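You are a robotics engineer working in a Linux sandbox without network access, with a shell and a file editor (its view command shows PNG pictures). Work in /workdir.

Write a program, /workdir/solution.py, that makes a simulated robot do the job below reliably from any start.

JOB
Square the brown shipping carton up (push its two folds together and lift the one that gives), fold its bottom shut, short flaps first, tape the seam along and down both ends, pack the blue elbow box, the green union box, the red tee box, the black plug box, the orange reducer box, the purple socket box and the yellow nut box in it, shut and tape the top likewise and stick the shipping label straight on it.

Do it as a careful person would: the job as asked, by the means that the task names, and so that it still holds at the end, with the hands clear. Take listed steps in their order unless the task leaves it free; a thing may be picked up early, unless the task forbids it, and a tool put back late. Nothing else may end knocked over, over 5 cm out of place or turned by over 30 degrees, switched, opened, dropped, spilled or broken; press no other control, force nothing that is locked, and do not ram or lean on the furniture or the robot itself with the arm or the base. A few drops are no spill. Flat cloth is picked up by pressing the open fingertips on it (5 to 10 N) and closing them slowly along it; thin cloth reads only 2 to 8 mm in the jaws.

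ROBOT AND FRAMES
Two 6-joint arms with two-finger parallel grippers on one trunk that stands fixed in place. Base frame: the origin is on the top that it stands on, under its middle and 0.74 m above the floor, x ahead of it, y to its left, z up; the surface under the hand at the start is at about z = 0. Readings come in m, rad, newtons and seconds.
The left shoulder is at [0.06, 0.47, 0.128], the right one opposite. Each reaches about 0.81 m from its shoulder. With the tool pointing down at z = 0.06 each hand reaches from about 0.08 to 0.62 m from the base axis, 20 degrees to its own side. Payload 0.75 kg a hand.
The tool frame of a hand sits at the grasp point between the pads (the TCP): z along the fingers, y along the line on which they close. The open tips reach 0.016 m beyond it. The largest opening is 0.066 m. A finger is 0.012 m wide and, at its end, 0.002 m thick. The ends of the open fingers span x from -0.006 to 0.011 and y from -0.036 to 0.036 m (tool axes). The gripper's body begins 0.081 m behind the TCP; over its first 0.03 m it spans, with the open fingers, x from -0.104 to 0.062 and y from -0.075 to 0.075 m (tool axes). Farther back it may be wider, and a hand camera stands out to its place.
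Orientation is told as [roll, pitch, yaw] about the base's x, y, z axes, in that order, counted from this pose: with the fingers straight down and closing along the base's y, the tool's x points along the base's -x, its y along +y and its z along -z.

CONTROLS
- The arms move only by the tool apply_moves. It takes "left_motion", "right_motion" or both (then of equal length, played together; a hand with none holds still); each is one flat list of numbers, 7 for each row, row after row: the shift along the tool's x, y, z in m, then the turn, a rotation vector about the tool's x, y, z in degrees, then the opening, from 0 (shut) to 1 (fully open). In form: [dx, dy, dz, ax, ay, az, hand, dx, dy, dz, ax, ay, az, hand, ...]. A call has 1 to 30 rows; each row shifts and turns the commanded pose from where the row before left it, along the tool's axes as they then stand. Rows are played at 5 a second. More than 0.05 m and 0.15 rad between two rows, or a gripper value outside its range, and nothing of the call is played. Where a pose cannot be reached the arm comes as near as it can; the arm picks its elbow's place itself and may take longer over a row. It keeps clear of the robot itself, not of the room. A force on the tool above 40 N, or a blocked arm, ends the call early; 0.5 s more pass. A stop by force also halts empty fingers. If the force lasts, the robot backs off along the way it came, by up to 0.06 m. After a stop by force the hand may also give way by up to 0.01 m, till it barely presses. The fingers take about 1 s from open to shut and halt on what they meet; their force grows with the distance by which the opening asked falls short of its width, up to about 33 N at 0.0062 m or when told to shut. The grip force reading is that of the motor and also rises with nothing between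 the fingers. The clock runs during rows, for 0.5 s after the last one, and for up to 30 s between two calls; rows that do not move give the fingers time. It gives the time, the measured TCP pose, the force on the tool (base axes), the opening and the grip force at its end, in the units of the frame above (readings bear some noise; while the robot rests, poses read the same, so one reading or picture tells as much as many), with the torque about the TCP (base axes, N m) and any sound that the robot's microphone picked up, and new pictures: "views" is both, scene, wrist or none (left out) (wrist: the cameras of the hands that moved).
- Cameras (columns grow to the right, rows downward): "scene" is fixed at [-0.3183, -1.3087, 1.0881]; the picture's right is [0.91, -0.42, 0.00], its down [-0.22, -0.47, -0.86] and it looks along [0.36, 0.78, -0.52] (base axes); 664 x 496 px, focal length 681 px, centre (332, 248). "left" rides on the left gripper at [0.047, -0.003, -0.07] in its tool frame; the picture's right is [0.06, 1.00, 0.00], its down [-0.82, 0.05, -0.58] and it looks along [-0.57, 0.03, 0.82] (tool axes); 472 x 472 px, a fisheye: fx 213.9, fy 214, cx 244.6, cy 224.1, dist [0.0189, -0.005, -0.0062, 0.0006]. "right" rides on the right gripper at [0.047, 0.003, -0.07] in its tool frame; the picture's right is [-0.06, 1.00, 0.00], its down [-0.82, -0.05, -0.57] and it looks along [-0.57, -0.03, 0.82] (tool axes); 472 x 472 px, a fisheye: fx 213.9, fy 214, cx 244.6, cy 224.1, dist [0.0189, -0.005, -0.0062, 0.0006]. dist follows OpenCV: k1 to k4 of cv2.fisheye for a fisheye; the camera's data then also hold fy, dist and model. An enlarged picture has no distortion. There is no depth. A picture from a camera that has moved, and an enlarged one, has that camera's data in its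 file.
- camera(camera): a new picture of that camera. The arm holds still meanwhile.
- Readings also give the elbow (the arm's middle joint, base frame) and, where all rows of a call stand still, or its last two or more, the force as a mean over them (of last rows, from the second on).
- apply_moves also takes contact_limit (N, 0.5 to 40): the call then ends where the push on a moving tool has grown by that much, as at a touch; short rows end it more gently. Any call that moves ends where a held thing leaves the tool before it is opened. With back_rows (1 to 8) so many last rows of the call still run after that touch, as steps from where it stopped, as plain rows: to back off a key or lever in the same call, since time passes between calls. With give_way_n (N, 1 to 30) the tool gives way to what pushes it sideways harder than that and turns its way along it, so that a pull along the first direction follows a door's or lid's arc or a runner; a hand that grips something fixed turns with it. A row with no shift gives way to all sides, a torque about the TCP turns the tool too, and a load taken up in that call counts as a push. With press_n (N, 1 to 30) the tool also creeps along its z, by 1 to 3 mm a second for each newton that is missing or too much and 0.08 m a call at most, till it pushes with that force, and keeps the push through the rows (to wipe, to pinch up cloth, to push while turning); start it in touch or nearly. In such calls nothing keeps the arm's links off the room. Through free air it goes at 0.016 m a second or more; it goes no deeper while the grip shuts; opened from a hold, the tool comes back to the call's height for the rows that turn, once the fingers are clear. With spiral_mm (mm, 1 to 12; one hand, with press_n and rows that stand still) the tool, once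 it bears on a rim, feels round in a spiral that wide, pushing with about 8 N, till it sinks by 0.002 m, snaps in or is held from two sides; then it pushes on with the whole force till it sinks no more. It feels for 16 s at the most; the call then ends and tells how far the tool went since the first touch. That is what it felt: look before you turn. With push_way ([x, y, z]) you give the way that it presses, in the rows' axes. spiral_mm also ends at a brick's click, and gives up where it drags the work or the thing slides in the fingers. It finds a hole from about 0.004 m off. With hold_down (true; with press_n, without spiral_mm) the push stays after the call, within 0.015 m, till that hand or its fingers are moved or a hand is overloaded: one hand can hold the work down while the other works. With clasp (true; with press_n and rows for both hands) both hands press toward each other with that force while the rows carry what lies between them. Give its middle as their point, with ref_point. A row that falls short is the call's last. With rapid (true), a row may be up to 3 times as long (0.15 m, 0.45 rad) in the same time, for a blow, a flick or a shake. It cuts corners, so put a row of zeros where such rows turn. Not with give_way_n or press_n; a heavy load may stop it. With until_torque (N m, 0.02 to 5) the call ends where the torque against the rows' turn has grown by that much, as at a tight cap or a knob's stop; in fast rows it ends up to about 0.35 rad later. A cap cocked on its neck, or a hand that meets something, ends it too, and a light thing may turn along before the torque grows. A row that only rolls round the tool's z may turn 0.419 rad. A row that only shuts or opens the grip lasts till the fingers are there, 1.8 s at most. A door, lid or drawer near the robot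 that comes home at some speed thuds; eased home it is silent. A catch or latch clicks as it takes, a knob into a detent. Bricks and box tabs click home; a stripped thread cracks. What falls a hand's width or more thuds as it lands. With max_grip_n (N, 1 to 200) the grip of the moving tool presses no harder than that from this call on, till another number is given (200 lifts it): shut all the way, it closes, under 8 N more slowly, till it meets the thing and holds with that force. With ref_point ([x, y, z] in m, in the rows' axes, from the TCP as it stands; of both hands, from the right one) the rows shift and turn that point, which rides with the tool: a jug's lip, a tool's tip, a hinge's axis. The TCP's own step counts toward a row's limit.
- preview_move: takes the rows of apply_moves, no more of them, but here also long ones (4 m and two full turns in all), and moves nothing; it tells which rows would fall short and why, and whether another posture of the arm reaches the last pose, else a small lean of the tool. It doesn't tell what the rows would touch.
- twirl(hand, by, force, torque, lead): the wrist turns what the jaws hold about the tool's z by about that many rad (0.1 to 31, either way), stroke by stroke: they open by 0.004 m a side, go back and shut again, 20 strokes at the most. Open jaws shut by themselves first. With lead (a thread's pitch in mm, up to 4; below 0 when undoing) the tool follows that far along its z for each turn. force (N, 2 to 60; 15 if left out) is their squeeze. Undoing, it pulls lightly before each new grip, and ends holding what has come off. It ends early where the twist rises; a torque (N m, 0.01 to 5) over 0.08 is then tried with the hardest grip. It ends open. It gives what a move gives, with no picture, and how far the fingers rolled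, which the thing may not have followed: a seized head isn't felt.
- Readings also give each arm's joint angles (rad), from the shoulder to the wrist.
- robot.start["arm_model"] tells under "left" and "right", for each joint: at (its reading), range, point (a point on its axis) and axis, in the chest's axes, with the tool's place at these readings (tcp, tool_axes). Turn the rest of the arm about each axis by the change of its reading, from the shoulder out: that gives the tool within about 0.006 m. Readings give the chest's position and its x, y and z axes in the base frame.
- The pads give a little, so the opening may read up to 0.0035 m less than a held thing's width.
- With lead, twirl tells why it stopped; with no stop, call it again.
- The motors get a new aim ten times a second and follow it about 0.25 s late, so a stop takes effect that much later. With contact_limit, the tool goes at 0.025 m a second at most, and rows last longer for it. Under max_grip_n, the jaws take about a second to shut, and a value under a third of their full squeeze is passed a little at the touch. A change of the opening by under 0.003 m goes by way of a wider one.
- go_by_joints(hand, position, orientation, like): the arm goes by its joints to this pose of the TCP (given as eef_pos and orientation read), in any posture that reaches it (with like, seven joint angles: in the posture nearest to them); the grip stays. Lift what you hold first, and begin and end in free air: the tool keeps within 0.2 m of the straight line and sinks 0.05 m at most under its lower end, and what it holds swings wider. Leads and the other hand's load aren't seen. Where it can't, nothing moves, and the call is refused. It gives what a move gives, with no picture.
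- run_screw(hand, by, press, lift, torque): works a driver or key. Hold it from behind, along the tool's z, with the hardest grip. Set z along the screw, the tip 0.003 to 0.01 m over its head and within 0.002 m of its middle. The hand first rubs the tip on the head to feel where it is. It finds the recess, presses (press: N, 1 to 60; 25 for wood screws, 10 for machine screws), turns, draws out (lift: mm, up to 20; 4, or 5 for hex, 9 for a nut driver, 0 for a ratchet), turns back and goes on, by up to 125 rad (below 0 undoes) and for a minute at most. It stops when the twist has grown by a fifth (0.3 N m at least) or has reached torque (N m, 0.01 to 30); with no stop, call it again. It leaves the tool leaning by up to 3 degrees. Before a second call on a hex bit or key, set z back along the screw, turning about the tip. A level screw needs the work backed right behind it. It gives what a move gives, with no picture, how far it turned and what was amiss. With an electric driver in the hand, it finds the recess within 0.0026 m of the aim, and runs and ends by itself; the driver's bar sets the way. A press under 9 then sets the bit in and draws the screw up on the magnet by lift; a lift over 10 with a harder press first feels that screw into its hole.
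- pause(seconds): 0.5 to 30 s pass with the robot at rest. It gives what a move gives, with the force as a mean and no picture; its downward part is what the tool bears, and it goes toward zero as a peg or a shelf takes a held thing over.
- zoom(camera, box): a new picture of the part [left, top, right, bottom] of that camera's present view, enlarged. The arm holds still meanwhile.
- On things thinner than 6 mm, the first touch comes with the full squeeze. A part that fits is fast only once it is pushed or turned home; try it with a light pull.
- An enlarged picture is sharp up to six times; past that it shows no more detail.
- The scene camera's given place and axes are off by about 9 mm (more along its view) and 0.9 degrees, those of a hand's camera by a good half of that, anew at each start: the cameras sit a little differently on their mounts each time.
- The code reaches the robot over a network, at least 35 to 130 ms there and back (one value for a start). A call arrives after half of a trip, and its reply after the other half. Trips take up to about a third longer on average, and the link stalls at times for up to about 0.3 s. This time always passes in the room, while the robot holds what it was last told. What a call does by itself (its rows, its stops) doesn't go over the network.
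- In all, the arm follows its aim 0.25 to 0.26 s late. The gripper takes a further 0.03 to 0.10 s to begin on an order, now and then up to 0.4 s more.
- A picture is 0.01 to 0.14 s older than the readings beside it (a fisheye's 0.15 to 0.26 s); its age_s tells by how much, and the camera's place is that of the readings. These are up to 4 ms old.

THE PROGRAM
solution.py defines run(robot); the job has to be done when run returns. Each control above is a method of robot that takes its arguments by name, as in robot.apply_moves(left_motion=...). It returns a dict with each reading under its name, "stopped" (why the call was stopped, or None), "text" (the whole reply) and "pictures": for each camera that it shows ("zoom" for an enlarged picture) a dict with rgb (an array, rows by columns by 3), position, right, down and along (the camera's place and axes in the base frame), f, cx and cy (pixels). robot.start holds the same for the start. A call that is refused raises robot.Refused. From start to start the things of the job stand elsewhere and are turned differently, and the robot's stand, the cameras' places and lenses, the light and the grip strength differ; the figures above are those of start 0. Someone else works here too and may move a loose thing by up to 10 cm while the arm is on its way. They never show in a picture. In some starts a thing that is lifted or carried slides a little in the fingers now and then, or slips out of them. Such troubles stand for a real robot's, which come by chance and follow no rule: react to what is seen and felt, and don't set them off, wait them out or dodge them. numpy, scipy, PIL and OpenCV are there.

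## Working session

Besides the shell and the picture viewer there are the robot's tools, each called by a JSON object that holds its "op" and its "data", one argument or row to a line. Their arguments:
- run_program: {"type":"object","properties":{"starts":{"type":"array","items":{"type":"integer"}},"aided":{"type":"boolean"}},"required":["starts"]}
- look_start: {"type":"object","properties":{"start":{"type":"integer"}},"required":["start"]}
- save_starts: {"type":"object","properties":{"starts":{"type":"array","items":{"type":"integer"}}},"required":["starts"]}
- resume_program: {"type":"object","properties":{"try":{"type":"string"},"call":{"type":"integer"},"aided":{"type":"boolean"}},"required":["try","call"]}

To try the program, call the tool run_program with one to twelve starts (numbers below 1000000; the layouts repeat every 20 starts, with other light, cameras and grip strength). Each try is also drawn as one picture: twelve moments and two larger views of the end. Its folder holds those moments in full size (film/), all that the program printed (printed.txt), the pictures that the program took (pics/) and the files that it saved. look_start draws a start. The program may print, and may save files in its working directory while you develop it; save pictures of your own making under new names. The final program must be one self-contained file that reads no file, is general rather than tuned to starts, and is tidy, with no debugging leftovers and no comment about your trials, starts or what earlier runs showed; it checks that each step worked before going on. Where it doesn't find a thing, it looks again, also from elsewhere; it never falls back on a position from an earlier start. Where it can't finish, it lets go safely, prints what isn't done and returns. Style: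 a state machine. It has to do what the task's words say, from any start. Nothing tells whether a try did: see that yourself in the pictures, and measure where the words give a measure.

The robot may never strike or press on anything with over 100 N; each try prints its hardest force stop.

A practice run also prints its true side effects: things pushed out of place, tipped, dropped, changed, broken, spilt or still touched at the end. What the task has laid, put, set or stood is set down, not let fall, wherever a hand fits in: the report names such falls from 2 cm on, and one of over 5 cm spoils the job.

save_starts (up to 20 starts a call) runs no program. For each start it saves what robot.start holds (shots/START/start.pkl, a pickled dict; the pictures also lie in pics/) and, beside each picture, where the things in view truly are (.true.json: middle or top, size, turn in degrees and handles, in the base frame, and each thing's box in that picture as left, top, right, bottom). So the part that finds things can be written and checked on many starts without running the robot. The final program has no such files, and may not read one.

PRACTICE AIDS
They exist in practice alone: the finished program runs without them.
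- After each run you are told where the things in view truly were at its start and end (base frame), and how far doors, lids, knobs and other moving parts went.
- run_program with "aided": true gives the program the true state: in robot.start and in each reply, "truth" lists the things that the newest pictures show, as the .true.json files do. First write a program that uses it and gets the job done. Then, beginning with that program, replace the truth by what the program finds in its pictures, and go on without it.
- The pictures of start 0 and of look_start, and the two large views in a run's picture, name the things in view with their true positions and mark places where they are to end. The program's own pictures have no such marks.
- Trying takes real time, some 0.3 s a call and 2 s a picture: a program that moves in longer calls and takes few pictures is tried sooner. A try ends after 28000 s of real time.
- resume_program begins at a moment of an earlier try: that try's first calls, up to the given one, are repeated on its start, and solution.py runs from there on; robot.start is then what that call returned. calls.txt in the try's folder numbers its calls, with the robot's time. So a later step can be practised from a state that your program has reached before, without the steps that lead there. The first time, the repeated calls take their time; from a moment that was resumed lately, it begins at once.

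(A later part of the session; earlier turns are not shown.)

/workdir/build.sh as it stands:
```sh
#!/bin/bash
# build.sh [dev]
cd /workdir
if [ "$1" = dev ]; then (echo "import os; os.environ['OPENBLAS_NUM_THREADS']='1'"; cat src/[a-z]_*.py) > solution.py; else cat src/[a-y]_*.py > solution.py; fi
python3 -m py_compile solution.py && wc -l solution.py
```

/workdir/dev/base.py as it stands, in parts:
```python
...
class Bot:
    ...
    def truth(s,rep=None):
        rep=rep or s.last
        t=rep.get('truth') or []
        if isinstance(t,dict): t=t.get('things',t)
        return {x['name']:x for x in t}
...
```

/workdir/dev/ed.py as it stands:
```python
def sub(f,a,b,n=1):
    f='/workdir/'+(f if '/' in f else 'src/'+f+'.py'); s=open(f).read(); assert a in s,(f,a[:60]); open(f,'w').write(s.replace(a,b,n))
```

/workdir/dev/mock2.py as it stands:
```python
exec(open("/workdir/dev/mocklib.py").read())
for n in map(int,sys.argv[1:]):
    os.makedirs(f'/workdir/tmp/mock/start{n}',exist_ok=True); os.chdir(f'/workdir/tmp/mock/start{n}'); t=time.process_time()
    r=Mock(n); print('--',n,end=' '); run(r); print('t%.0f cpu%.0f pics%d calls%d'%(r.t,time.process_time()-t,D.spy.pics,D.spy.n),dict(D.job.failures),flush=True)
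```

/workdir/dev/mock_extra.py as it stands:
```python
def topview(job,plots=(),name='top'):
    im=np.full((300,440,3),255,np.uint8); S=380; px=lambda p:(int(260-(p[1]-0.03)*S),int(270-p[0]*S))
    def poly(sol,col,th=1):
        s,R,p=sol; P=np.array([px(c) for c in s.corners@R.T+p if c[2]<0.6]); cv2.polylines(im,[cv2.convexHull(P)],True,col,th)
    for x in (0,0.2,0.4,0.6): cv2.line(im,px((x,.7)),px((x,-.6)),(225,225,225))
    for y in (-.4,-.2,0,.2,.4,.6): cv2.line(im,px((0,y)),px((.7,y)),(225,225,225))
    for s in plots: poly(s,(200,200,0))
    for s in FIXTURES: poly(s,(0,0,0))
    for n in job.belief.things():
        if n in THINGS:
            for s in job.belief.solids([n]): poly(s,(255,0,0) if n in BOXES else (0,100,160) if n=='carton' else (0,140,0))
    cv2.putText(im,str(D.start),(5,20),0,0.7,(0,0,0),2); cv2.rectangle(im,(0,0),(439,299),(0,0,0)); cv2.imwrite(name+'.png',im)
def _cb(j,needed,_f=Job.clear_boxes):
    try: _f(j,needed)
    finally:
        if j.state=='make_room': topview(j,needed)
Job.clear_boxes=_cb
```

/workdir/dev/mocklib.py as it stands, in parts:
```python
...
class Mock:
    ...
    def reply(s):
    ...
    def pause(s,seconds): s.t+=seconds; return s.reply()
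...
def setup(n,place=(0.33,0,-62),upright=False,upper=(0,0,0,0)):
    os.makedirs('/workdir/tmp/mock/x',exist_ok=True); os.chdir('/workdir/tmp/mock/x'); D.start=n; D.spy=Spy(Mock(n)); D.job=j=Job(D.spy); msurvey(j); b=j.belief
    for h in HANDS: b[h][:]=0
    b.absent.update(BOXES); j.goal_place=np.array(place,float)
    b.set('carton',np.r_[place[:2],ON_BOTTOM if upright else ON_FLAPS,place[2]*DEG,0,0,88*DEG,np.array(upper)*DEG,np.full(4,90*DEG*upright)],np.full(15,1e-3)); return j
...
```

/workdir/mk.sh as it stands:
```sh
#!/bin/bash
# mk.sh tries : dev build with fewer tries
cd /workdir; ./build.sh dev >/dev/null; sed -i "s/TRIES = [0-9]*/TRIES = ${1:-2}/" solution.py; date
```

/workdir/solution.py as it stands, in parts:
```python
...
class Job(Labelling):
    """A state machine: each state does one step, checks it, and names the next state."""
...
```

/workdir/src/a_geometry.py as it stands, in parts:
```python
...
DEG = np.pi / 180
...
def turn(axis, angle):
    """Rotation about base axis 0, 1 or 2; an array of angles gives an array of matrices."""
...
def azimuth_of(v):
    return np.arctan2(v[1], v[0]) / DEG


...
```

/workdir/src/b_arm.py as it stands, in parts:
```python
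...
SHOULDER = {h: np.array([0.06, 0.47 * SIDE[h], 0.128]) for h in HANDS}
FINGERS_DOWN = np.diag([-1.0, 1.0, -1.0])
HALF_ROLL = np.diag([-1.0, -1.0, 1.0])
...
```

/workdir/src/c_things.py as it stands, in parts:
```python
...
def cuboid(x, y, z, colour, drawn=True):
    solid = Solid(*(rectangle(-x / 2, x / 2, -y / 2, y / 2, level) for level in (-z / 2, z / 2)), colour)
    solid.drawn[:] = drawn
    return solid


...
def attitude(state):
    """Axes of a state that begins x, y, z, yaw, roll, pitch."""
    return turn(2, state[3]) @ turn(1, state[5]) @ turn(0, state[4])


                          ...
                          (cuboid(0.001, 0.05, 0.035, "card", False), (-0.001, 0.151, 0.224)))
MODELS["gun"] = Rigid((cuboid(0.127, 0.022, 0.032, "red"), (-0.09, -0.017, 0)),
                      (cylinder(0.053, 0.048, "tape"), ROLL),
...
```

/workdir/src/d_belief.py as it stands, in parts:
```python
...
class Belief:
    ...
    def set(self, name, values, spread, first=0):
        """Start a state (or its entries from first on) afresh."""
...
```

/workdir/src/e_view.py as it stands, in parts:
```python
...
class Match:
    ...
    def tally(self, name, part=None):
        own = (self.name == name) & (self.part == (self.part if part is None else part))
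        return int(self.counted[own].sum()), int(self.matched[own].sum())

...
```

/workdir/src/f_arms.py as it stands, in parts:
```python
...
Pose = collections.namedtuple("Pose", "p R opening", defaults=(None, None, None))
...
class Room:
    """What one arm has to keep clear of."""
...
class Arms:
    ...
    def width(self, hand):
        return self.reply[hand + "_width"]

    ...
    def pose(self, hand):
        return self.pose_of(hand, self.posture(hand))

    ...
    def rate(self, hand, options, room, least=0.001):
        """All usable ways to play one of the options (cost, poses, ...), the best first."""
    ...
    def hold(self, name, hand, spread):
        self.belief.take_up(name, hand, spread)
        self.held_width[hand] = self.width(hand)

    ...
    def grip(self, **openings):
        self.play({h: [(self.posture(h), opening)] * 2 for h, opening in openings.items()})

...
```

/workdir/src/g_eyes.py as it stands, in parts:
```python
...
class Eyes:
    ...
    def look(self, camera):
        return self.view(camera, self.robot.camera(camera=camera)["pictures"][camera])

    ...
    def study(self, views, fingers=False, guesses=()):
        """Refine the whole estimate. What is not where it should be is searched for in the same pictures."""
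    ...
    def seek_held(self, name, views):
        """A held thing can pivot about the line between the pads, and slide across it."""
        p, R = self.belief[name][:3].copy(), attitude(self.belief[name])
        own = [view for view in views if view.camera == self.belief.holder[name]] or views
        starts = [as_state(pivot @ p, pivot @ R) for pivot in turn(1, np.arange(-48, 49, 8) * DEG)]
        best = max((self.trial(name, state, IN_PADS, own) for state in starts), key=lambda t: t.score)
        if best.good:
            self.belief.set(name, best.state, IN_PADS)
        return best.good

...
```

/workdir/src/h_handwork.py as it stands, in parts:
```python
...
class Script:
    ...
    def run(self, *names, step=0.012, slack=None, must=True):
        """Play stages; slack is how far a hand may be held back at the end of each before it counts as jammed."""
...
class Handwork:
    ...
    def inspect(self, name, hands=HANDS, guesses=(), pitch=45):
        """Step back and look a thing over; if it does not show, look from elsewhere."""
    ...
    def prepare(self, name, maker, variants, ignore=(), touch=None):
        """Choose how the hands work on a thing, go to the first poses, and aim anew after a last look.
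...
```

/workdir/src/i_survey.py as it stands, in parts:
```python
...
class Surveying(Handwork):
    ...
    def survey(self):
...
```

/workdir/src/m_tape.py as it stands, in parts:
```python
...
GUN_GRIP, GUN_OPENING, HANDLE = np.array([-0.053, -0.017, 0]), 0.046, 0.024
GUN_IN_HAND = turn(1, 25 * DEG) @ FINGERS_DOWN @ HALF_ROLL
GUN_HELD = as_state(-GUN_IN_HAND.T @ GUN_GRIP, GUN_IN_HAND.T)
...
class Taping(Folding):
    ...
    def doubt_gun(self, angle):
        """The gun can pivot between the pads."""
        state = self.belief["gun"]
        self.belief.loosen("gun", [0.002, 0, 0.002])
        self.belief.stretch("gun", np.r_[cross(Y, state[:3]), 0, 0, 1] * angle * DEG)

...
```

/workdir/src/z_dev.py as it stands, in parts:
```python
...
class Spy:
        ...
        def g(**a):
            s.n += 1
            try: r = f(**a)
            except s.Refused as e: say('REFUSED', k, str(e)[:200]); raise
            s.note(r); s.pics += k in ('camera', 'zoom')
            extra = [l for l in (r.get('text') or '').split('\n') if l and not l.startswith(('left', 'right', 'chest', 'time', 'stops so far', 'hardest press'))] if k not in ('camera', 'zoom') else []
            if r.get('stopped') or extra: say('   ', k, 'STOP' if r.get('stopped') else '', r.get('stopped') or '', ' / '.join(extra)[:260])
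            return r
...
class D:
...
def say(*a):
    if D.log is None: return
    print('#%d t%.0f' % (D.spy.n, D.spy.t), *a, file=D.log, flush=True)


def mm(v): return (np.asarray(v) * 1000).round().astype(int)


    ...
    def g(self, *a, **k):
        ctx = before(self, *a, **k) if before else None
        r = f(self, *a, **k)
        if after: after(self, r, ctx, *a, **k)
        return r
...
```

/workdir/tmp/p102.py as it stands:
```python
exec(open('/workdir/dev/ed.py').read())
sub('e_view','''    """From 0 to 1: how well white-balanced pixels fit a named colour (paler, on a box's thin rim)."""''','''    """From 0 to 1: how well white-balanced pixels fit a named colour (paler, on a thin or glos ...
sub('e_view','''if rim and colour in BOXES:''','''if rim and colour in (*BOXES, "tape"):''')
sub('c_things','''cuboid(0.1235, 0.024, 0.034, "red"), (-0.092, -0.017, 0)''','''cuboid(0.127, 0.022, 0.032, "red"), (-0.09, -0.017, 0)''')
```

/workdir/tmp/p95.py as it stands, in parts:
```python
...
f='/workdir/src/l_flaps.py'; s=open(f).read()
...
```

View /workdir/tmp/m1.png

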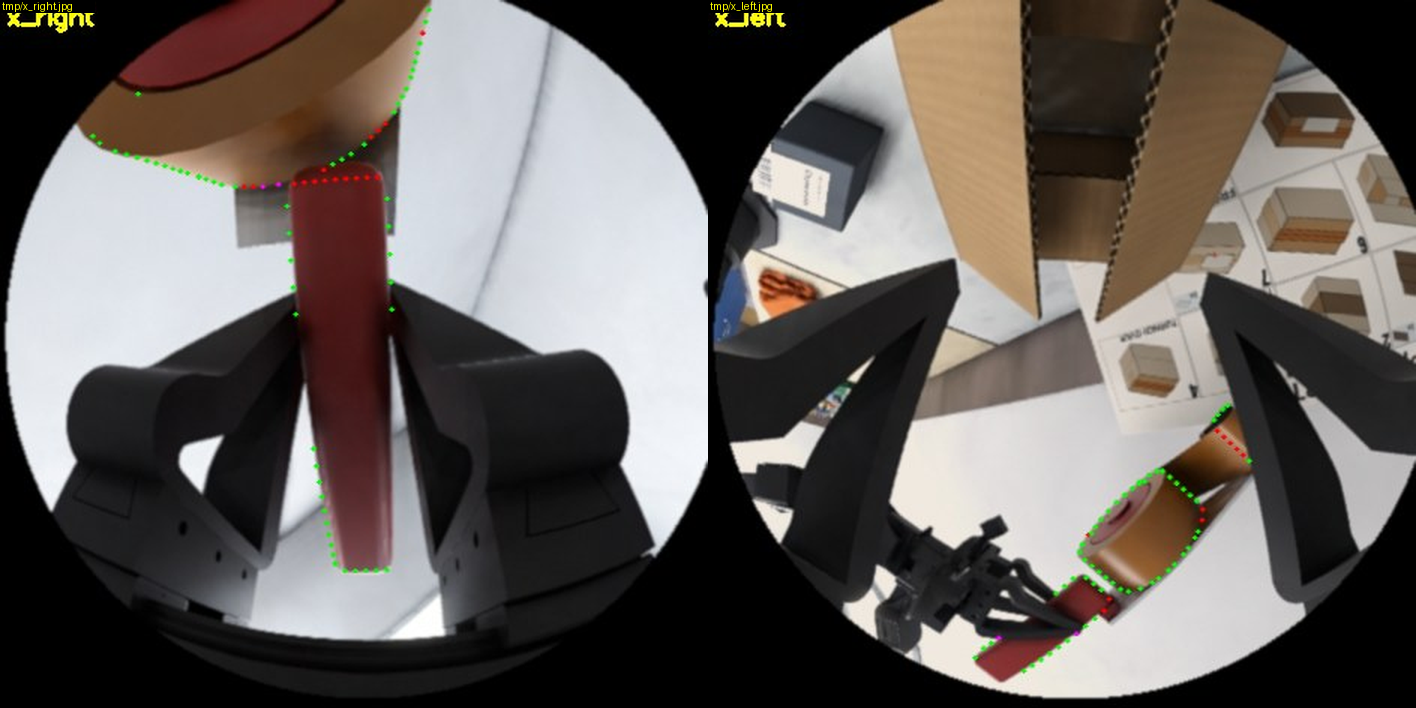

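```bash
cd /workdir && python3 - <<'EOF'
exec(open('/workdir/dev/ed.py').read())
sub('c_things','''cuboid(0.127, 0.022, 0.032, "red"), (-0.09, -0.017, 0)''','''cuboid(0.131, 0.022, 0.032, "red"), (-0.088, -0.017, 0)''')
sub('g_eyes','np.arange(-48, 49, 8)','np.arange(-56, 33, 8)')
EOF
grep -n "JOINT_LOW\|JOINT_HIGH" src/b_arm.py | head -4
cat > tmp/t2.py <<'EOF'
exec(open('/workdir/dev/mocklib.py').read())
def stages(j,turned,swivel,tip,lean=25):
    p,G=j.belief.pose('gun'); H=turn(1,lean*DEG)@FINGERS_DOWN@HALF_ROLL
    point=p+G@GUN_GRIP; G=turn(2,turned*DEG)@G; R=G@H; p=point-G@GUN_GRIP
    out={"hover":[Pose(point-0.1*R[:,2],R,GUN_OPENING)],"down":[Pose(point-b*R[:,2],R,GUN_OPENING) for b in (0.04,0)]}
    def at(sw,ph,up=0):
        c=p+G@[0.0,0,0]; G1=turn(2,sw*DEG)@G; edge=np.array([0,-0.0625*np.sign(tip),-0.029]); G2=G1@turn(0,ph*DEG)
        return Pose(c+G1@edge+G2@(GUN_GRIP-edge)+up*Z,G2@H,0.0)
    out['lift']=[at(swivel/2,0),at(swivel,0)]+[at(swivel,tip*t) for t in (0.25,0.5,0.75,1)]+[at(swivel,tip,0.06)]
    return out
for n in range(20):
    j=setup(n); g=j.belief['gun']; room=Room(j.arms,'right',(),['gun'],other=False); res=[]
    for tip in (60,-60):
        best=[]
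        for swivel in (0,20,-20,40,-40):
            opts=[(0,[p for ps in stages(j,t,swivel,tip).values() for p in ps],t) for t in (0,4,-4,8,-8,13,-13)]
            opts=[(abs(o[2])/40,o[1],o[2]) for o in opts]
            ch=j.arms.rate('right',opts,room); best.append('%4.1f(%3d)'%(ch[0].score,ch[0].option[2]) if ch else '    -    ')
        res.append(' '.join(best))
    print(n,mm(g[:2]),round(g[3]/DEG),round(azimuth_of(g[:3]+attitude(g)@GUN_GRIP-SHOULDER['right'])),' | '.join(res))
EOF
python3 tmp/t2.py
```

```text
7:JOINT_LOW = np.array([-3.054, -1.815, 0.035, -3.054, -1.832, -3.054])
8:JOINT_HIGH = np.array([3.054, 1.2217, 3.106, 3.054, 2.199, 3.054])
53:    return np.minimum(q - JOINT_LOW, JOINT_HIGH - q).min(axis=-1)
0 [ 382 -390] -13 16  0.2(  0)     -      0.2(  0)     -      0.2(  0) |     -     -0.1( -8)     -         -         -    
1 [ 400 -450] -13 3 -0.1( -8)     -     -0.1( -8)     -     -0.1( -8) |  0.2(  0)     -         -         -         -    
2 [ 337 -429] 22 1  0.6(  4)  0.3(  0)     -         -         -     | -0.1( 13) -0.0(  8)     -     -0.0(  8)     -    
3 [ 400 -450] 13 -2  0.4(  4)     -         -         -         -     |     -         -         -     -0.1( 13)     -    
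4 [ 375 -471] -7 -3     -         -         -         -         -     | -0.0(-13)     -         -         -         -    
5 [ 351 -431] 7 4  0.0( 13) -0.0( 13)     -         -         -     |     -         -         -         -         -    
6 [ 355 -391] 1 14 -0.2(-13)     -     -0.2(-13)     -     -0.2(-13) | -0.0( -8)     -         -         -         -    
7 [ 377 -402] 4 10     -         -         -         -         -     |  0.1( -8)     -         -         -         -    
8 [ 400 -450] -4 1     -         -         -         -         -     |  0.0( -8)     -         -         -         -    
9 [ 357 -440] -7 5 -0.2(-13)     -     -0.2(-13)     -     -0.2(-13) |  0.2( -4)     -         -         -         -    
10 [ 361 -424] 5 6 -0.2( 13) -0.2( 13)     -         -         -     | -0.1(-13)     -         -         -         -    
11 [ 455 -487] 1 -6  0.1(  4)     -         -         -         -     |     -         -         -         -         -    
12 [ 329 -403] 11 10 -0.1( 13) -0.1( 13)     -         -         -     |     -         -         -         -         -    
13 [ 400 -450] -7 2     -         -         -         -         -     |  0.1( -4)     -         -         -         -    
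14 [ 343 -409] 3 10     -         -         -         -         -     |     -         -         -         -         -    
15 [ 400 -450] -4 1     -         -         -         -         -     |     -         -         -         -         -    
16 [ 327 -381] 15 15 -0.2( 13) -0.2( 13)     -         -         -     |     -         -         -         -         -    
17 [ 400 -450] -3 1     -         -         -         -         -     |     -         -         -         -         -    
18 [ 465 -431] -5 4 -0.2(-13)     -     -0.2(-13)     -     -0.2(-13) |     -         -         -         -         -    
19 [ 465 -364] 20 11     -         -         -         -         -     |     -     -0.2( 13)     -     -0.2( 13)     -    
```

```bash
cd /workdir && cat > dev/extra.py <<'EOF'
def gun_text(j):
    j.doubt_gun(8); v=[j.eyes.look('right')]; m=j.eyes.study(v); s=j.belief['gun']; R=attitude(s); G=j.belief.pose('gun')[1]; t=D.spy.truth.get('red tape gun',{})
    return 'pivot %.0f grip %s flat %.2f fit %s true tilt %s/%.0f force %.1f w %.1f'%(25-s[5]/DEG,mm(-R.T@s[:3]),abs(G[2,2]),m.tally('gun'),t.get('tilt'),np.degrees(np.arccos(G[2,2])),j.arms.reply['right_grasp_force'],j.arms.width('right')*1000)
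def exp_gun(j):
    arms,b=j.arms,j.belief
    def maker(hand,turned,tip):
        p,G=b.pose('gun'); point=p+G@GUN_GRIP; G=turn(2,turned*DEG)@G; R=G@GUN_IN_HAND; p=point-G@GUN_GRIP
        out={"hover":[Pose(point-0.1*R[:,2],R,GUN_OPENING)],"down":[Pose(point-k*R[:,2],R,GUN_OPENING) for k in (0.04,0)]}
        def at(ph,up=0):
            edge=np.array([0,-0.0625*np.sign(tip),-0.029]); G2=G@turn(0,ph*DEG)
            return Pose(p+G@edge+G2@(GUN_GRIP-edge)+up*Z,G2@GUN_IN_HAND,0.0)
        out['roll']=[at(tip*t) for t in (0.25,0.5,0.75,1)]; out['lift']=[at(tip,0.07)]
        for f in (0.85,0.7,0.55,0.4,0.2): out['f%.2f'%f]=[at(tip*f,0.07)]
        return out
    j.inspect('gun',['right'])
    s=j.prepare('gun',maker,{'right':[(abs(t)/40,t,tip) for t in (0,4,-4,8,-8,13,-13) for tip in (58,-58)]})
    s.run('down',step=0.015,slack=0.008); arms.grip(right=0.0); arms.hold('gun','right',np.zeros(6)); b.set('gun',GUN_HELD,[0.003,0.0005,0.002,0.004,0.01,0.01])
    say('G gripped',gun_text(j))
    for n in ('roll','lift','f0.85','f0.70','f0.55','f0.40','f0.20'):
        s.run(n,step=0.012); say('G',n,gun_text(j))
        if n!='roll': arms.pause(8); say('G   +8s',gun_text(j))
    return 'done'
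def short_survey(j):
    j.survey(); return exp_gun(j)
Job.do_survey=short_survey
EOF
echo '{"truth":0,"snap":[]}' > tmp/cfg.json; ./mk.sh 1; cat src/i_survey.py
```

```text
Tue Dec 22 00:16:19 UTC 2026
# ---------------------------------------------------------------- the first look round

WANTED = ("carton", "gun", "feeder", "leaflet", *BOXES)


class Surveying(Handwork):
    """Finds all the things, and learns the arms' reading errors by viewing them from varied postures."""

    def find_missing(self, view):
        for name in WANTED:
            if name not in self.belief or name in self.eyes.unsure:
                self.eyes.seek(name, [view])

    def take_stock(self, camera):
        view = self.eyes.look(camera)
        if "carton" not in self.belief:
            self.eyes.seek("carton", [view])
        over_bench = camera in HANDS and self.belief.tool(camera)[1][2, 2] < -0.85
        if "carton" in self.belief:
            self.eyes.study([view], fingers=over_bench)
        self.find_missing(view)
        return view

    def find_side_wall(self, view):
        """The left elbow may swing out as far as the foot of the wall, where the bright bench ends."""
        across = np.arange(0.5, 0.76, 0.002)
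        pixels = view.pixels(np.array([[(x, y, 0) for y in across] for x in np.linspace(0.2, 0.6, 11)]))
        bright = view.sample(pixels).mean(axis=2) > 0.55
        ends = [np.flatnonzero(row[:-12] & ~np.convolve(row, np.ones(12), "valid")[1:].astype(bool) & shown[12:])
                for row, shown in zip(bright, view.shows(pixels))]
        feet = np.array([across[end[0]] for end in ends if len(end)])
        if len(feet) >= 6 and (np.abs(feet - np.median(feet)) < 0.008).sum() >= 6:
            self.arms.walls[1] = np.median(feet) - 0.002

    def varied_postures(self, hand, target, count):
        """Postures that all show a point and differ as much as possible, in a short order."""
        rng, bearing = self.arms.rng, azimuth_of(target - SHOULDER[hand])
        options = [(0, [vantage(target + rng.uniform(-0.06, 0.06, 3) * FLAT, bearing + rng.uniform(-80, 80),
                                rng.uniform(32, 80), rng.uniform(0.24, 0.32), rng.uniform(-150, 150))]) for _ in range(150)]
        usable = [c.start for c in self.arms.rate(hand, options, Room(self.arms, hand)) if c.score > 0.85]
        picked = [self.arms.posture(hand)]
        weights = np.array([2.5, 2.5, 2, 0.8, 1.3, 0.5])
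        for _ in range(min(count, len(usable))):
            picked.append(max(usable, key=lambda q: min(norm(weights * (q - other)) for other in picked)))
        tours = ([picked[0], *order, picked[0]] for order in itertools.permutations(picked[1:]))
        return min(tours, key=lambda tour: np.abs(np.diff(tour, axis=0)).max(axis=1).sum())[1:-1]

    def survey(self):
        arms, belief, eyes = self.arms, self.belief, self.eyes
        for camera in ("scene", *HANDS):
            eyes.view(camera, self.robot.start["pictures"][camera])
        arms.keep_out = [fixture((0.4, 0, 0), (0.7, 1.4, 0.2)), fixture((0.58, 0.03, 0.15), (0.2, 0.6, 0.3))]
        self.open_to(dict.fromkeys(HANDS, FULL_OPENING))
        self.rest(*HANDS)
        self.find_missing(eyes.close_up(BENCH_MIDDLE, 0.45))
        for hand in HANDS:
            for attempt in range(4):
                middle = belief["carton"][:3] * FLAT if "carton" in belief else BENCH_MIDDLE
                self.face(middle + 0.06 * SIDE[hand] * Y, [hand], attempt, pitch=75)
                self.take_stock(hand)
                if "carton" in belief and "carton" not in eyes.unsure:
                    break
            else:
                raise Trouble("the carton is not to be seen")
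            for q in self.varied_postures(hand, belief["carton"][:3] * FLAT, 5):
                try:
                    arms.travel(**{hand: q})
                except NoPath:
                    continue
                self.take_stock(hand)
            for x, y in ((0.1, 0.26), (0.25, 0.36), (0.44, 0.33))[hand == "right":]:
                self.face(np.array([x, y * SIDE[hand], 0]), [hand], pitch=75)
                view = self.take_stock(hand)
                if hand == "left":
                    self.find_side_wall(view)
            self.rest(hand)
        eyes.study([eyes.close_up(BENCH_MIDDLE, 0.4)])
        for name in WANTED:
            if name not in belief and not self.search(name) and name != "leaflet":
                raise Trouble(f"the {name} is not to be seen")
        arms.keep_out = [] if "leaflet" in belief else arms.keep_out[1:]
```

{"op": "run_program", "data": {
  "starts": [7,27,47,2],
  "aided": true
}}

```text
start 7: the program ran to its end; ended at 202 s after 84 calls; force stops 0; side effects: oc gun is still touched; picture: runs/066_start7/film.png
truly, at the start (base frame, m): brown shipping carton middle [0.316, 0.112, 0.002], turned -82.0 degrees; blue elbow box middle [0.144, 0.215, 0.018], turned -134.0 degrees; brown shipping carton inside top [0.272, 0.105, 0.079], turned -82.0 degrees; green union box middle [0.438, 0.267, 0.018], turned -160.0 degrees; red tee box middle [0.499, 0.354, 0.018], turned 154.0 degrees; black plug box middle [0.404, 0.491, 0.018], turned 49.0 degrees; orange reducer box middle [0.1, 0.298, 0.018], turned -158.0 degrees; purple socket box middle [0.275, 0.377, 0.018], turned 20.0 degrees; yellow nut box middle [0.305, 0.284, 0.018], turned -18.0 degrees; shipping label middle [0.214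, -0.229, 0.075], turned -85.0 degrees; red tape gun middle [0.377, -0.402, 0.029], turned 4.0 degrees; label feeder middle [0.24, -0.227, 0.038], turned -85.0 degrees; brown shipping carton left wall middle [0.312, 0.146, 0.008], turned to 2.0 degrees (shut 90.0, open 0.0); brown shipping carton left bottom flap middle [0.228, 0.135, 0.008], turned to 0.0 degrees (shut 90.0, open 0.0); brown shipping carton left top flap middle [0.396, 0.158, 0.008], turned to 0.0 degrees (shut 90.0, open 0.0); brown shipping carton front bottom flap middle [0.229, 0.099, 0.002], turned to 0.0 degrees (shut 90.0, open 0.0)
truly, at the end (base frame, m): brown shipping carton middle [0.316, 0.112, 0.002], turned -82.0 degrees; blue elbow box middle [0.144, 0.215, 0.018], turned -134.0 degrees; brown shipping carton inside top [0.272, 0.105, 0.079], turned -82.0 degrees; green union box middle [0.438, 0.267, 0.018], turned -160.0 degrees; red tee box middle [0.499, 0.354, 0.018], turned 154.0 degrees; black plug box middle [0.404, 0.491, 0.018], turned 49.0 degrees; orange reducer box middle [0.1, 0.298, 0.018], turned -158.0 degrees; purple socket box middle [0.275, 0.377, 0.018], turned 20.0 degrees; yellow nut box middle [0.305, 0.284, 0.018], turned -18.0 degrees; shipping label middle [0.214, -0.229, 0.075], turned -85.0 degrees; red tape gun middle [0.382, -0.422, 0.081], turned -24.0 degrees; label feeder middle [0.24, -0.227, 0.038], turned -85.0 degrees; brown shipping carton left top flap middle [0.396, 0.158, 0.008], turned to 0.0 degrees (shut 90.0, open 0.0); brown shipping carton right bottom flap middle [0.258, -0.083, 0.004], turned to -0.0 degrees (shut 90.0, open 0.0); brown shipping carton right wall middle [0.342, -0.072, 0.004], turned to 2.0 degrees (shut 90.0, open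 0.0); brown shipping carton left wall middle [0.312, 0.146, 0.008], turned to 2.0 degrees (shut 90.0, open 0.0)
truly, parts that move: brown shipping carton left wall turns from 90 (shut) to 0 (open) degrees: 2 at the start, 2 to 2 on the way, 2 at the end; brown shipping carton left bottom flap turns from 90 (shut) to 0 (open) degrees: 0 at the start, 0 to 0 on the way, 0 at the end; brown shipping carton left top flap turns from 90 (shut) to 0 (open) degrees: 0 at the start, 0 to 0 on the way, 0 at the end; brown shipping carton front bottom flap turns from 90 (shut) to 0 (open) degrees: 0 at the start, 0 to 0 on the way, 0 at the end; brown shipping carton front top flap turns from 90 (shut) to 0 (open) degrees: 0 at the start, 0 to 0 on the way, 0 at the end; brown shipping carton back wall turns from 90 (shut) to 0 (open) degrees: 178 at the start, 178 to 178 on the way, 178 at the end; brown shipping carton right wall turns from 90 (shut) to 0 (open) degrees: 2 at the start, 2 to 2 on the way, 2 at the end; brown shipping carton right bottom flap turns from 90 (shut) to 0 (open) degrees: -0 at the start, -0 to -0 on the way, -0 at the end

start 27: the program ran to its end; ended at 208 s after 85 calls; force stops 0; side effects: oc gun is still touched; picture: runs/066_start27/film.png
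truly, at the start (base frame, m): brown shipping carton middle [0.316, 0.112, 0.002], turned -82.0 degrees; blue elbow box middle [0.144, 0.215, 0.018], turned -134.0 degrees; brown shipping carton inside top [0.272, 0.105, 0.079], turned -82.0 degrees; green union box middle [0.438, 0.267, 0.018], turned -160.0 degrees; red tee box middle [0.499, 0.354, 0.018], turned 154.0 degrees; black plug box middle [0.404, 0.491, 0.018], turned 49.0 degrees; orange reducer box middle [0.1, 0.298, 0.018], turned -158.0 degrees; purple socket box middle [0.275, 0.377, 0.018], turned 20.0 degrees; yellow nut box middle [0.305, 0.284, 0.018], turned -18.0 degrees; shipping label middle [0.214, -0.229, 0.075], turned -85.0 degrees; red tape gun middle [0.377, -0.402, 0.029], turned 4.0 degrees; label feeder middle [0.24, -0.227, 0.038], turned -85.0 degrees; orange t-shirt middle [0.23, -0.793, 0.026]; brown shipping carton left top flap middle [0.396, 0.158, 0.008], turned to 0.0 degrees (shut 90.0, open 0.0); brown shipping carton left wall middle [0.312, 0.146, 0.008], turned to 2.0 degrees (shut 90.0, open 0.0); brown shipping carton right wall middle [0.342, -0.072, 0.004], turned to 2.0 degrees (shut 90.0, open 0.0)
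truly, at the end (base frame, m): brown shipping carton middle [0.316, 0.112, 0.002], turned -82.0 degrees; blue elbow box middle [0.144, 0.215, 0.018], turned -134.0 degrees; brown shipping carton inside top [0.272, 0.105, 0.079], turned -82.0 degrees; green union box middle [0.438, 0.267, 0.018], turned -160.0 degrees; red tee box middle [0.499, 0.354, 0.018], turned 154.0 degrees; black plug box middle [0.404, 0.491, 0.018], turned 49.0 degrees; orange reducer box middle [0.1, 0.298, 0.018], turned -158.0 degrees; purple socket box middle [0.275, 0.377, 0.018], turned 20.0 degrees; yellow nut box middle [0.305, 0.284, 0.018], turned -18.0 degrees; shipping label middle [0.214, -0.229, 0.075], turned -85.0 degrees; red tape gun middle [0.381, -0.423, 0.082], turned -24.0 degrees; label feeder middle [0.24, -0.227, 0.038], turned -85.0 degrees; brown shipping carton left top flap middle [0.396, 0.158, 0.008], turned to 0.0 degrees (shut 90.0, open 0.0); brown shipping carton right bottom flap middle [0.258, -0.083, 0.004], turned to -0.0 degrees (shut 90.0, open 0.0); brown shipping carton right wall middle [0.342, -0.072, 0.004], turned to 2.0 degrees (shut 90.0, open 0.0); brown shipping carton left wall middle [0.312, 0.146, 0.008], turned to 2.0 degrees (shut 90.0, open 0.0)
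truly, parts that move: brown shipping carton left top flap turns from 90 (shut) to 0 (open) degrees: 0 at the start, 0 to 0 on the way, 0 at the end; brown shipping carton left wall turns from 90 (shut) to 0 (open) degrees: 2 at the start, 2 to 2 on the way, 2 at the end; brown shipping carton right wall turns from 90 (shut) to 0 (open) degrees: 2 at the start, 2 to 2 on the way, 2 at the end; brown shipping carton front top flap turns from 90 (shut) to 0 (open) degrees: 0 at the start, 0 to 0 on the way, 0 at the end; brown shipping carton left bottom flap turns from 90 (shut) to 0 (open) degrees: 0 at the start, 0 to 0 on the way, 0 at the end; brown shipping carton front bottom flap turns from 90 (shut) to 0 (open) degrees: 0 at the start, 0 to 0 on the way, 0 at the end; brown shipping carton back wall turns from 90 (shut) to 0 (open) degrees: 178 at the start, 178 to 178 on the way, 178 at the end; brown shipping carton back bottom flap turns from 90 (shut) to 0 (open) degrees: 0 at the start, 0 to 0 on the way, 0 at the end

start 47: the program ran to its end; ended at 196 s after 85 calls; force stops 0; side effects: oc gun is still touched; picture: runs/066_start47/film.png
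truly, at the start (base frame, m): brown shipping carton middle [0.316, 0.112, 0.002], turned -82.0 degrees; blue elbow box middle [0.144, 0.215, 0.018], turned -134.0 degrees; brown shipping carton inside top [0.272, 0.105, 0.079], turned -82.0 degrees; green union box middle [0.438, 0.267, 0.018], turned -160.0 degrees; red tee box middle [0.499, 0.354, 0.018], turned 154.0 degrees; black plug box middle [0.404, 0.491, 0.018], turned 49.0 degrees; orange reducer box middle [0.1, 0.298, 0.018], turned -158.0 degrees; purple socket box middle [0.275, 0.377, 0.018], turned 20.0 degrees; yellow nut box middle [0.305, 0.284, 0.018], turned -18.0 degrees; shipping label middle [0.214, -0.229, 0.075], turned -85.0 degrees; red tape gun middle [0.377, -0.402, 0.029], turned 4.0 degrees; label feeder middle [0.24, -0.227, 0.038], turned -85.0 degrees; orange t-shirt middle [0.23, -0.793, 0.026]; brown shipping carton left top flap middle [0.396, 0.158, 0.008], turned to 0.0 degrees (shut 90.0, open 0.0); brown shipping carton left wall middle [0.312, 0.146, 0.008], turned to 2.0 degrees (shut 90.0, open 0.0); brown shipping carton right wall middle [0.342, -0.072, 0.004], turned to 2.0 degrees (shut 90.0, open 0.0)
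truly, at the end (base frame, m): brown shipping carton middle [0.316, 0.112, 0.002], turned -82.0 degrees; blue elbow box middle [0.144, 0.215, 0.018], turned -134.0 degrees; brown shipping carton inside top [0.272, 0.105, 0.079], turned -82.0 degrees; green union box middle [0.438, 0.267, 0.018], turned -160.0 degrees; red tee box middle [0.499, 0.354, 0.018], turned 154.0 degrees; black plug box middle [0.404, 0.491, 0.018], turned 49.0 degrees; orange reducer box middle [0.1, 0.298, 0.018], turned -158.0 degrees; purple socket box middle [0.275, 0.377, 0.018], turned 20.0 degrees; yellow nut box middle [0.305, 0.284, 0.018], turned -18.0 degrees; shipping label middle [0.214, -0.229, 0.075], turned -85.0 degrees; red tape gun middle [0.381, -0.416, 0.083], turned -17.0 degrees; label feeder middle [0.24, -0.227, 0.038], turned -85.0 degrees; brown shipping carton right bottom flap middle [0.258, -0.083, 0.004], turned to -0.0 degrees (shut 90.0, open 0.0); brown shipping carton left top flap middle [0.396, 0.158, 0.008], turned to 0.0 degrees (shut 90.0, open 0.0); brown shipping carton right wall middle [0.342, -0.072, 0.004], turned to 2.0 degrees (shut 90.0, open 0.0); brown shipping carton left wall middle [0.312, 0.146, 0.008], turned to 2.0 degrees (shut 90.0, open 0.0)
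truly, parts that move: brown shipping carton left top flap turns from 90 (shut) to 0 (open) degrees: 0 at the start, 0 to 0 on the way, 0 at the end; brown shipping carton left wall turns from 90 (shut) to 0 (open) degrees: 2 at the start, 2 to 2 on the way, 2 at the end; brown shipping carton right wall turns from 90 (shut) to 0 (open) degrees: 2 at the start, 2 to 2 on the way, 2 at the end; brown shipping carton front top flap turns from 90 (shut) to 0 (open) degrees: 0 at the start, 0 to 0 on the way, 0 at the end; brown shipping carton left bottom flap turns from 90 (shut) to 0 (open) degrees: 0 at the start, 0 to 0 on the way, 0 at the end; brown shipping carton front bottom flap turns from 90 (shut) to 0 (open) degrees: 0 at the start, 0 to 0 on the way, 0 at the end; brown shipping carton back wall turns from 90 (shut) to 0 (open) degrees: 178 at the start, 178 to 178 on the way, 178 at the end; brown shipping carton back bottom flap turns from 90 (shut) to 0 (open) degrees: 0 at the start, 0 to 0 on the way, 0 at the end

start 2: the program ran to its end; ended at 198 s after 85 calls; force stops 0; side effects: oc gun is still touched; picture: runs/066_start2/film.png
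truly, at the start (base frame, m): brown shipping carton middle [0.307, 0.112, 0.002], turned -79.0 degrees; blue elbow box middle [0.214, 0.41, 0.018], turned -96.0 degrees; brown shipping carton inside top [0.263, 0.104, 0.079], turned -79.0 degrees; green union box middle [0.561, 0.32, 0.018], turned 167.0 degrees; red tee box middle [0.405, 0.283, 0.018], turned 99.0 degrees; black plug box middle [0.303, 0.304, 0.018], turned -114.0 degrees; orange reducer box middle [0.426, 0.385, 0.018], turned -32.0 degrees; purple socket box middle [0.118, 0.233, 0.018], turned -48.0 degrees; yellow nut box middle [0.39, 0.498, 0.018], turned 64.0 degrees; shipping label middle [0.34, -0.22, 0.075], turned -94.0 degrees; red tape gun middle [0.337, -0.429, 0.029], turned 22.0 degrees; label feeder middle [0.366, -0.222, 0.038], turned -94.0 degrees; brown shipping carton left wall middle [0.3, 0.147, 0.008], turned to 2.0 degrees (shut 90.0, open 0.0); brown shipping carton left top flap middle [0.384, 0.163, 0.008], turned to 0.0 degrees (shut 90.0, open 0.0); brown shipping carton left bottom flap middle [0.217, 0.131, 0.008], turned to 0.0 degrees (shut 90.0, open 0.0); brown shipping carton front top flap middle [0.394, 0.129, 0.002], turned to 0.0 degrees (shut 90.0, open 0.0)
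truly, at the end (base frame, m): brown shipping carton middle [0.307, 0.112, 0.002], turned -79.0 degrees; blue elbow box middle [0.214, 0.41, 0.018], turned -96.0 degrees; brown shipping carton inside top [0.263, 0.104, 0.079], turned -79.0 degrees; green union box middle [0.561, 0.32, 0.018], turned 167.0 degrees; red tee box middle [0.405, 0.283, 0.018], turned 99.0 degrees; black plug box middle [0.303, 0.304, 0.018], turned -114.0 degrees; orange reducer box middle [0.426, 0.385, 0.018], turned -32.0 degrees; purple socket box middle [0.118, 0.233, 0.018], turned -48.0 degrees; yellow nut box middle [0.39, 0.498, 0.018], turned 64.0 degrees; shipping label middle [0.34, -0.22, 0.075], turned -94.0 degrees; red tape gun middle [0.332, -0.425, 0.09], turned 35.0 degrees; label feeder middle [0.366, -0.222, 0.038], turned -94.0 degrees; orange t-shirt middle [0.23, -0.793, 0.026]; brown shipping carton left top flap middle [0.384, 0.163, 0.008], turned to 0.0 degrees (shut 90.0, open 0.0); brown shipping carton left wall middle [0.3, 0.147, 0.008], turned to 2.0 degrees (shut 90.0, open 0.0); brown shipping carton front top flap middle [0.394, 0.129, 0.002], turned to 0.0 degrees (shut 90.0, open 0.0)
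truly, parts that move: brown shipping carton left wall turns from 90 (shut) to 0 (open) degrees: 2 at the start, 2 to 2 on the way, 2 at the end; brown shipping carton left top flap turns from 90 (shut) to 0 (open) degrees: 0 at the start, 0 to 0 on the way, 0 at the end; brown shipping carton left bottom flap turns from 90 (shut) to 0 (open) degrees: 0 at the start, 0 to 0 on the way, 0 at the end; brown shipping carton front top flap turns from 90 (shut) to 0 (open) degrees: 0 at the start, 0 to 0 on the way, 0 at the end; brown shipping carton front bottom flap turns from 90 (shut) to 0 (open) degrees: 0 at the start, 0 to 0 on the way, 0 at the end; brown shipping carton back wall turns from 90 (shut) to 0 (open) degrees: 178 at the start, 178 to 178 on the way, 178 at the end; brown shipping carton back top flap turns from 90 (shut) to 0 (open) degrees: 0 at the start, 0 to 0 on the way, 0 at the end; brown shipping carton back bottom flap turns from 90 (shut) to 0 (open) degrees: 0 at the start, 0 to 0 on the way, 0 at the end
```

```bash
cd /workdir && for s in 7 27 47 2; do echo == $s; grep " G \|G   " runs/066_start$s/log.txt | cut -c1-130 | sed 's/  */ /g'; done
```

```text
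== 7
#58 t135 G gripped pivot 0 grip [-60 -14 -1] flat 1.00 fit (106, 80) true tilt 0/2 force 26.9 w 21.8
#60 t139 G roll pivot 2 grip [-60 -15 -1] flat 0.55 fit (124, 87) true tilt 57/57 force 27.2 w 21.8
#62 t142 G lift pivot 3 grip [-61 -15 -1] flat 0.56 fit (107, 86) true tilt 57/56 force 26.9 w 21.8
#64 t151 G +8s pivot 4 grip [-61 -14 -2] flat 0.57 fit (107, 88) true tilt 56/56 force 27.6 w 21.8
#66 t152 G f0.85 pivot 4 grip [-62 -14 -2] flat 0.67 fit (108, 91) true tilt 49/48 force 27.1 w 21.7
#68 t161 G +8s pivot 10 grip [-62 -14 -2] flat 0.67 fit (100, 80) true tilt 49/48 force 27.2 w 21.8
#70 t162 G f0.70 pivot 22 grip [-62 -15 0] flat 0.71 fit (76, 63) true tilt 54/44 force 27.7 w 21.6
#72 t171 G +8s pivot 49 grip [-67 -17 -1] flat 0.50 fit (72, 57) true tilt 61/60 force 27.3 w 21.8
#74 t172 G f0.55 pivot 49 grip [-67 -17 0] flat 0.57 fit (65, 53) true tilt 56/55 force 27.2 w 22.0
#76 t181 G +8s pivot 49 grip [-66 -17 0] flat 0.58 fit (65, 55) true tilt 56/55 force 26.3 w 21.8
#78 t182 G f0.40 pivot 44 grip [-65 -18 1] flat 0.68 fit (73, 56) true tilt 47/47 force 26.8 w 22.5
#80 t192 G +8s pivot 43 grip [-65 -18 2] flat 0.69 fit (74, 59) true tilt 46/46 force 27.0 w 22.3
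#82 t193 G f0.20 pivot 34 grip [-63 -18 4] flat 0.83 fit (78, 49) true tilt 32/34 force 27.1 w 23.1
#84 t202 G +8s pivot 32 grip [-62 -18 3] flat 0.85 fit (79, 66) true tilt 32/32 force 27.2 w 23.0
== 27
#59 t139 G gripped pivot 0 grip [-53 -17 0] flat 1.00 fit (0, 0) true tilt 0/1 force 22.1 w 24.4
#61 t144 G roll pivot -1 grip [-58 -18 -1] flat 0.52 fit (81, 51) true tilt 56/59 force 22.0 w 21.9
#63 t146 G lift pivot -1 grip [-58 -18 -2] flat 0.53 fit (76, 51) true tilt 55/58 force 22.2 w 21.7
#65 t155 G +8s pivot -1 grip [-58 -19 -2] flat 0.53 fit (76, 53) true tilt 55/58 force 22.1 w 21.7
#67 t156 G f0.85 pivot 7 grip [-57 -19 0] flat 0.65 fit (103, 74) true tilt 49/50 force 21.9 w 21.6
#69 t165 G +8s pivot 11 grip [-57 -19 0] flat 0.65 fit (94, 71) true tilt 49/50 force 22.2 w 21.6
#71 t167 G f0.70 pivot 15 grip [-58 -18 1] flat 0.73 fit (89, 73) true tilt 47/43 force 22.9 w 21.7
#73 t176 G +8s pivot 37 grip [-63 -17 1] flat 0.60 fit (67, 52) true tilt 52/53 force 22.2 w 21.6
#75 t178 G f0.55 pivot 37 grip [-63 -17 1] flat 0.67 fit (69, 54) true tilt 49/48 force 22.3 w 21.7
#77 t187 G +8s pivot 46 grip [-65 -17 1] flat 0.58 fit (71, 66) true tilt 54/55 force 22.6 w 21.6
#79 t188 G f0.40 pivot 44 grip [-65 -17 2] flat 0.67 fit (73, 53) true tilt 46/48 force 21.8 w 22.3
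#81 t197 G +8s pivot 43 grip [-65 -17 2] flat 0.69 fit (72, 56) true tilt 45/47 force 21.9 w 22.2
#83 t198 G f0.20 pivot 36 grip [-61 -18 8] flat 0.80 fit (67, 40) true tilt 33/37 force 21.7 w 22.9
#85 t208 G +8s pivot 37 grip [-60 -18 10] flat 0.80 fit (69, 37) true tilt 33/37 force 21.9 w 22.8
== 47
#59 t129 G gripped pivot -0 grip [-58 -16 1] flat 1.00 fit (127, 83) true tilt 0/1 force 33.0 w 22.0
#61 t134 G roll pivot 2 grip [-60 -15 0] flat 0.54 fit (136, 101) true tilt 58/57 force 32.9 w 21.7
#63 t136 G lift pivot 1 grip [-60 -16 0] flat 0.55 fit (133, 109) true tilt 58/57 force 33.4 w 21.7
#65 t145 G +8s pivot 2 grip [-60 -16 0] flat 0.55 fit (132, 111) true tilt 57/57 force 33.7 w 21.7
#67 t146 G f0.85 pivot 2 grip [-60 -16 0] flat 0.67 fit (134, 107) true tilt 49/48 force 33.0 w 21.7
#69 t155 G +8s pivot 2 grip [-60 -16 -1] flat 0.67 fit (134, 107) true tilt 49/48 force 32.8 w 21.7
#71 t156 G f0.70 pivot 2 grip [-60 -17 -1] flat 0.77 fit (127, 94) true tilt 40/39 force 33.2 w 21.7
#73 t165 G +8s pivot 2 grip [-60 -17 -1] flat 0.78 fit (126, 98) true tilt 40/39 force 32.5 w 21.7
#75 t166 G f0.55 pivot 3 grip [-61 -16 -1] flat 0.86 fit (131, 106) true tilt 36/31 force 33.8 w 21.5
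#77 t175 G +8s pivot 32 grip [-61 -17 2] flat 0.72 fit (74, 63) true tilt 45/44 force 32.1 w 21.9
#79 t177 G f0.40 pivot 32 grip [-61 -17 2] flat 0.78 fit (76, 65) true tilt 40/39 force 33.4 w 21.9
#81 t186 G +8s pivot 32 grip [-62 -17 2] flat 0.78 fit (74, 60) true tilt 40/39 force 32.7 w 21.9
#83 t187 G f0.20 pivot 28 grip [-63 -18 0] flat 0.87 fit (78, 63) true tilt 31/29 force 32.7 w 21.9
#85 t196 G +8s pivot 28 grip [-62 -18 1] flat 0.88 fit (76, 65) true tilt 31/29 force 32.5 w 21.9
== 2
#59 t130 G gripped pivot 0 grip [-53 -17 0] flat 1.00 fit (0, 0) true tilt 0/0 force 28.1 w 23.1
#61 t135 G roll pivot -0 grip [-55 -14 -1] flat 0.54 fit (123, 77) true tilt 57/57 force 28.0 w 22.0
#63 t137 G lift pivot -0 grip [-56 -14 -1] flat 0.54 fit (128, 88) true tilt 56/57 force 28.5 w 22.0
#65 t146 G +8s pivot 0 grip [-56 -14 -1] flat 0.55 fit (123, 85) true tilt 56/57 force 28.0 w 22.0
#67 t147 G f0.85 pivot 0 grip [-56 -14 -1] flat 0.66 fit (0, 0) true tilt 50/48 force 28.2 w 21.7
#69 t157 G +8s pivot 9 grip [-54 -14 1] flat 0.65 fit (103, 63) true tilt 49/49 force 28.1 w 21.8
#71 t158 G f0.70 pivot 10 grip [-54 -14 1] flat 0.75 fit (102, 59) true tilt 41/41 force 27.8 w 21.8
#73 t167 G +8s pivot 11 grip [-57 -13 -2] flat 0.75 fit (98, 64) true tilt 42/42 force 28.5 w 21.8
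#75 t168 G f0.55 pivot 19 grip [-57 -13 -3] flat 0.81 fit (84, 60) true tilt 40/36 force 27.7 w 22.1
#77 t177 G +8s pivot 21 grip [-61 -14 -7] flat 0.79 fit (77, 51) true tilt 40/38 force 27.7 w 21.5
#79 t178 G f0.40 pivot 21 grip [-61 -14 -7] flat 0.86 fit (81, 49) true tilt 34/31 force 28.3 w 21.5
#81 t187 G +8s pivot 21 grip [-60 -14 -6] flat 0.86 fit (79, 54) true tilt 33/31 force 28.2 w 21.5
#83 t188 G f0.20 pivot 21 grip [-57 -17 0] flat 0.91 fit (79, 66) true tilt 25/24 force 28.3 w 21.7
#85 t197 G +8s pivot 22 grip [-57 -17 1] flat 0.91 fit (81, 68) true tilt 25/24 force 28.4 w 21.8
```

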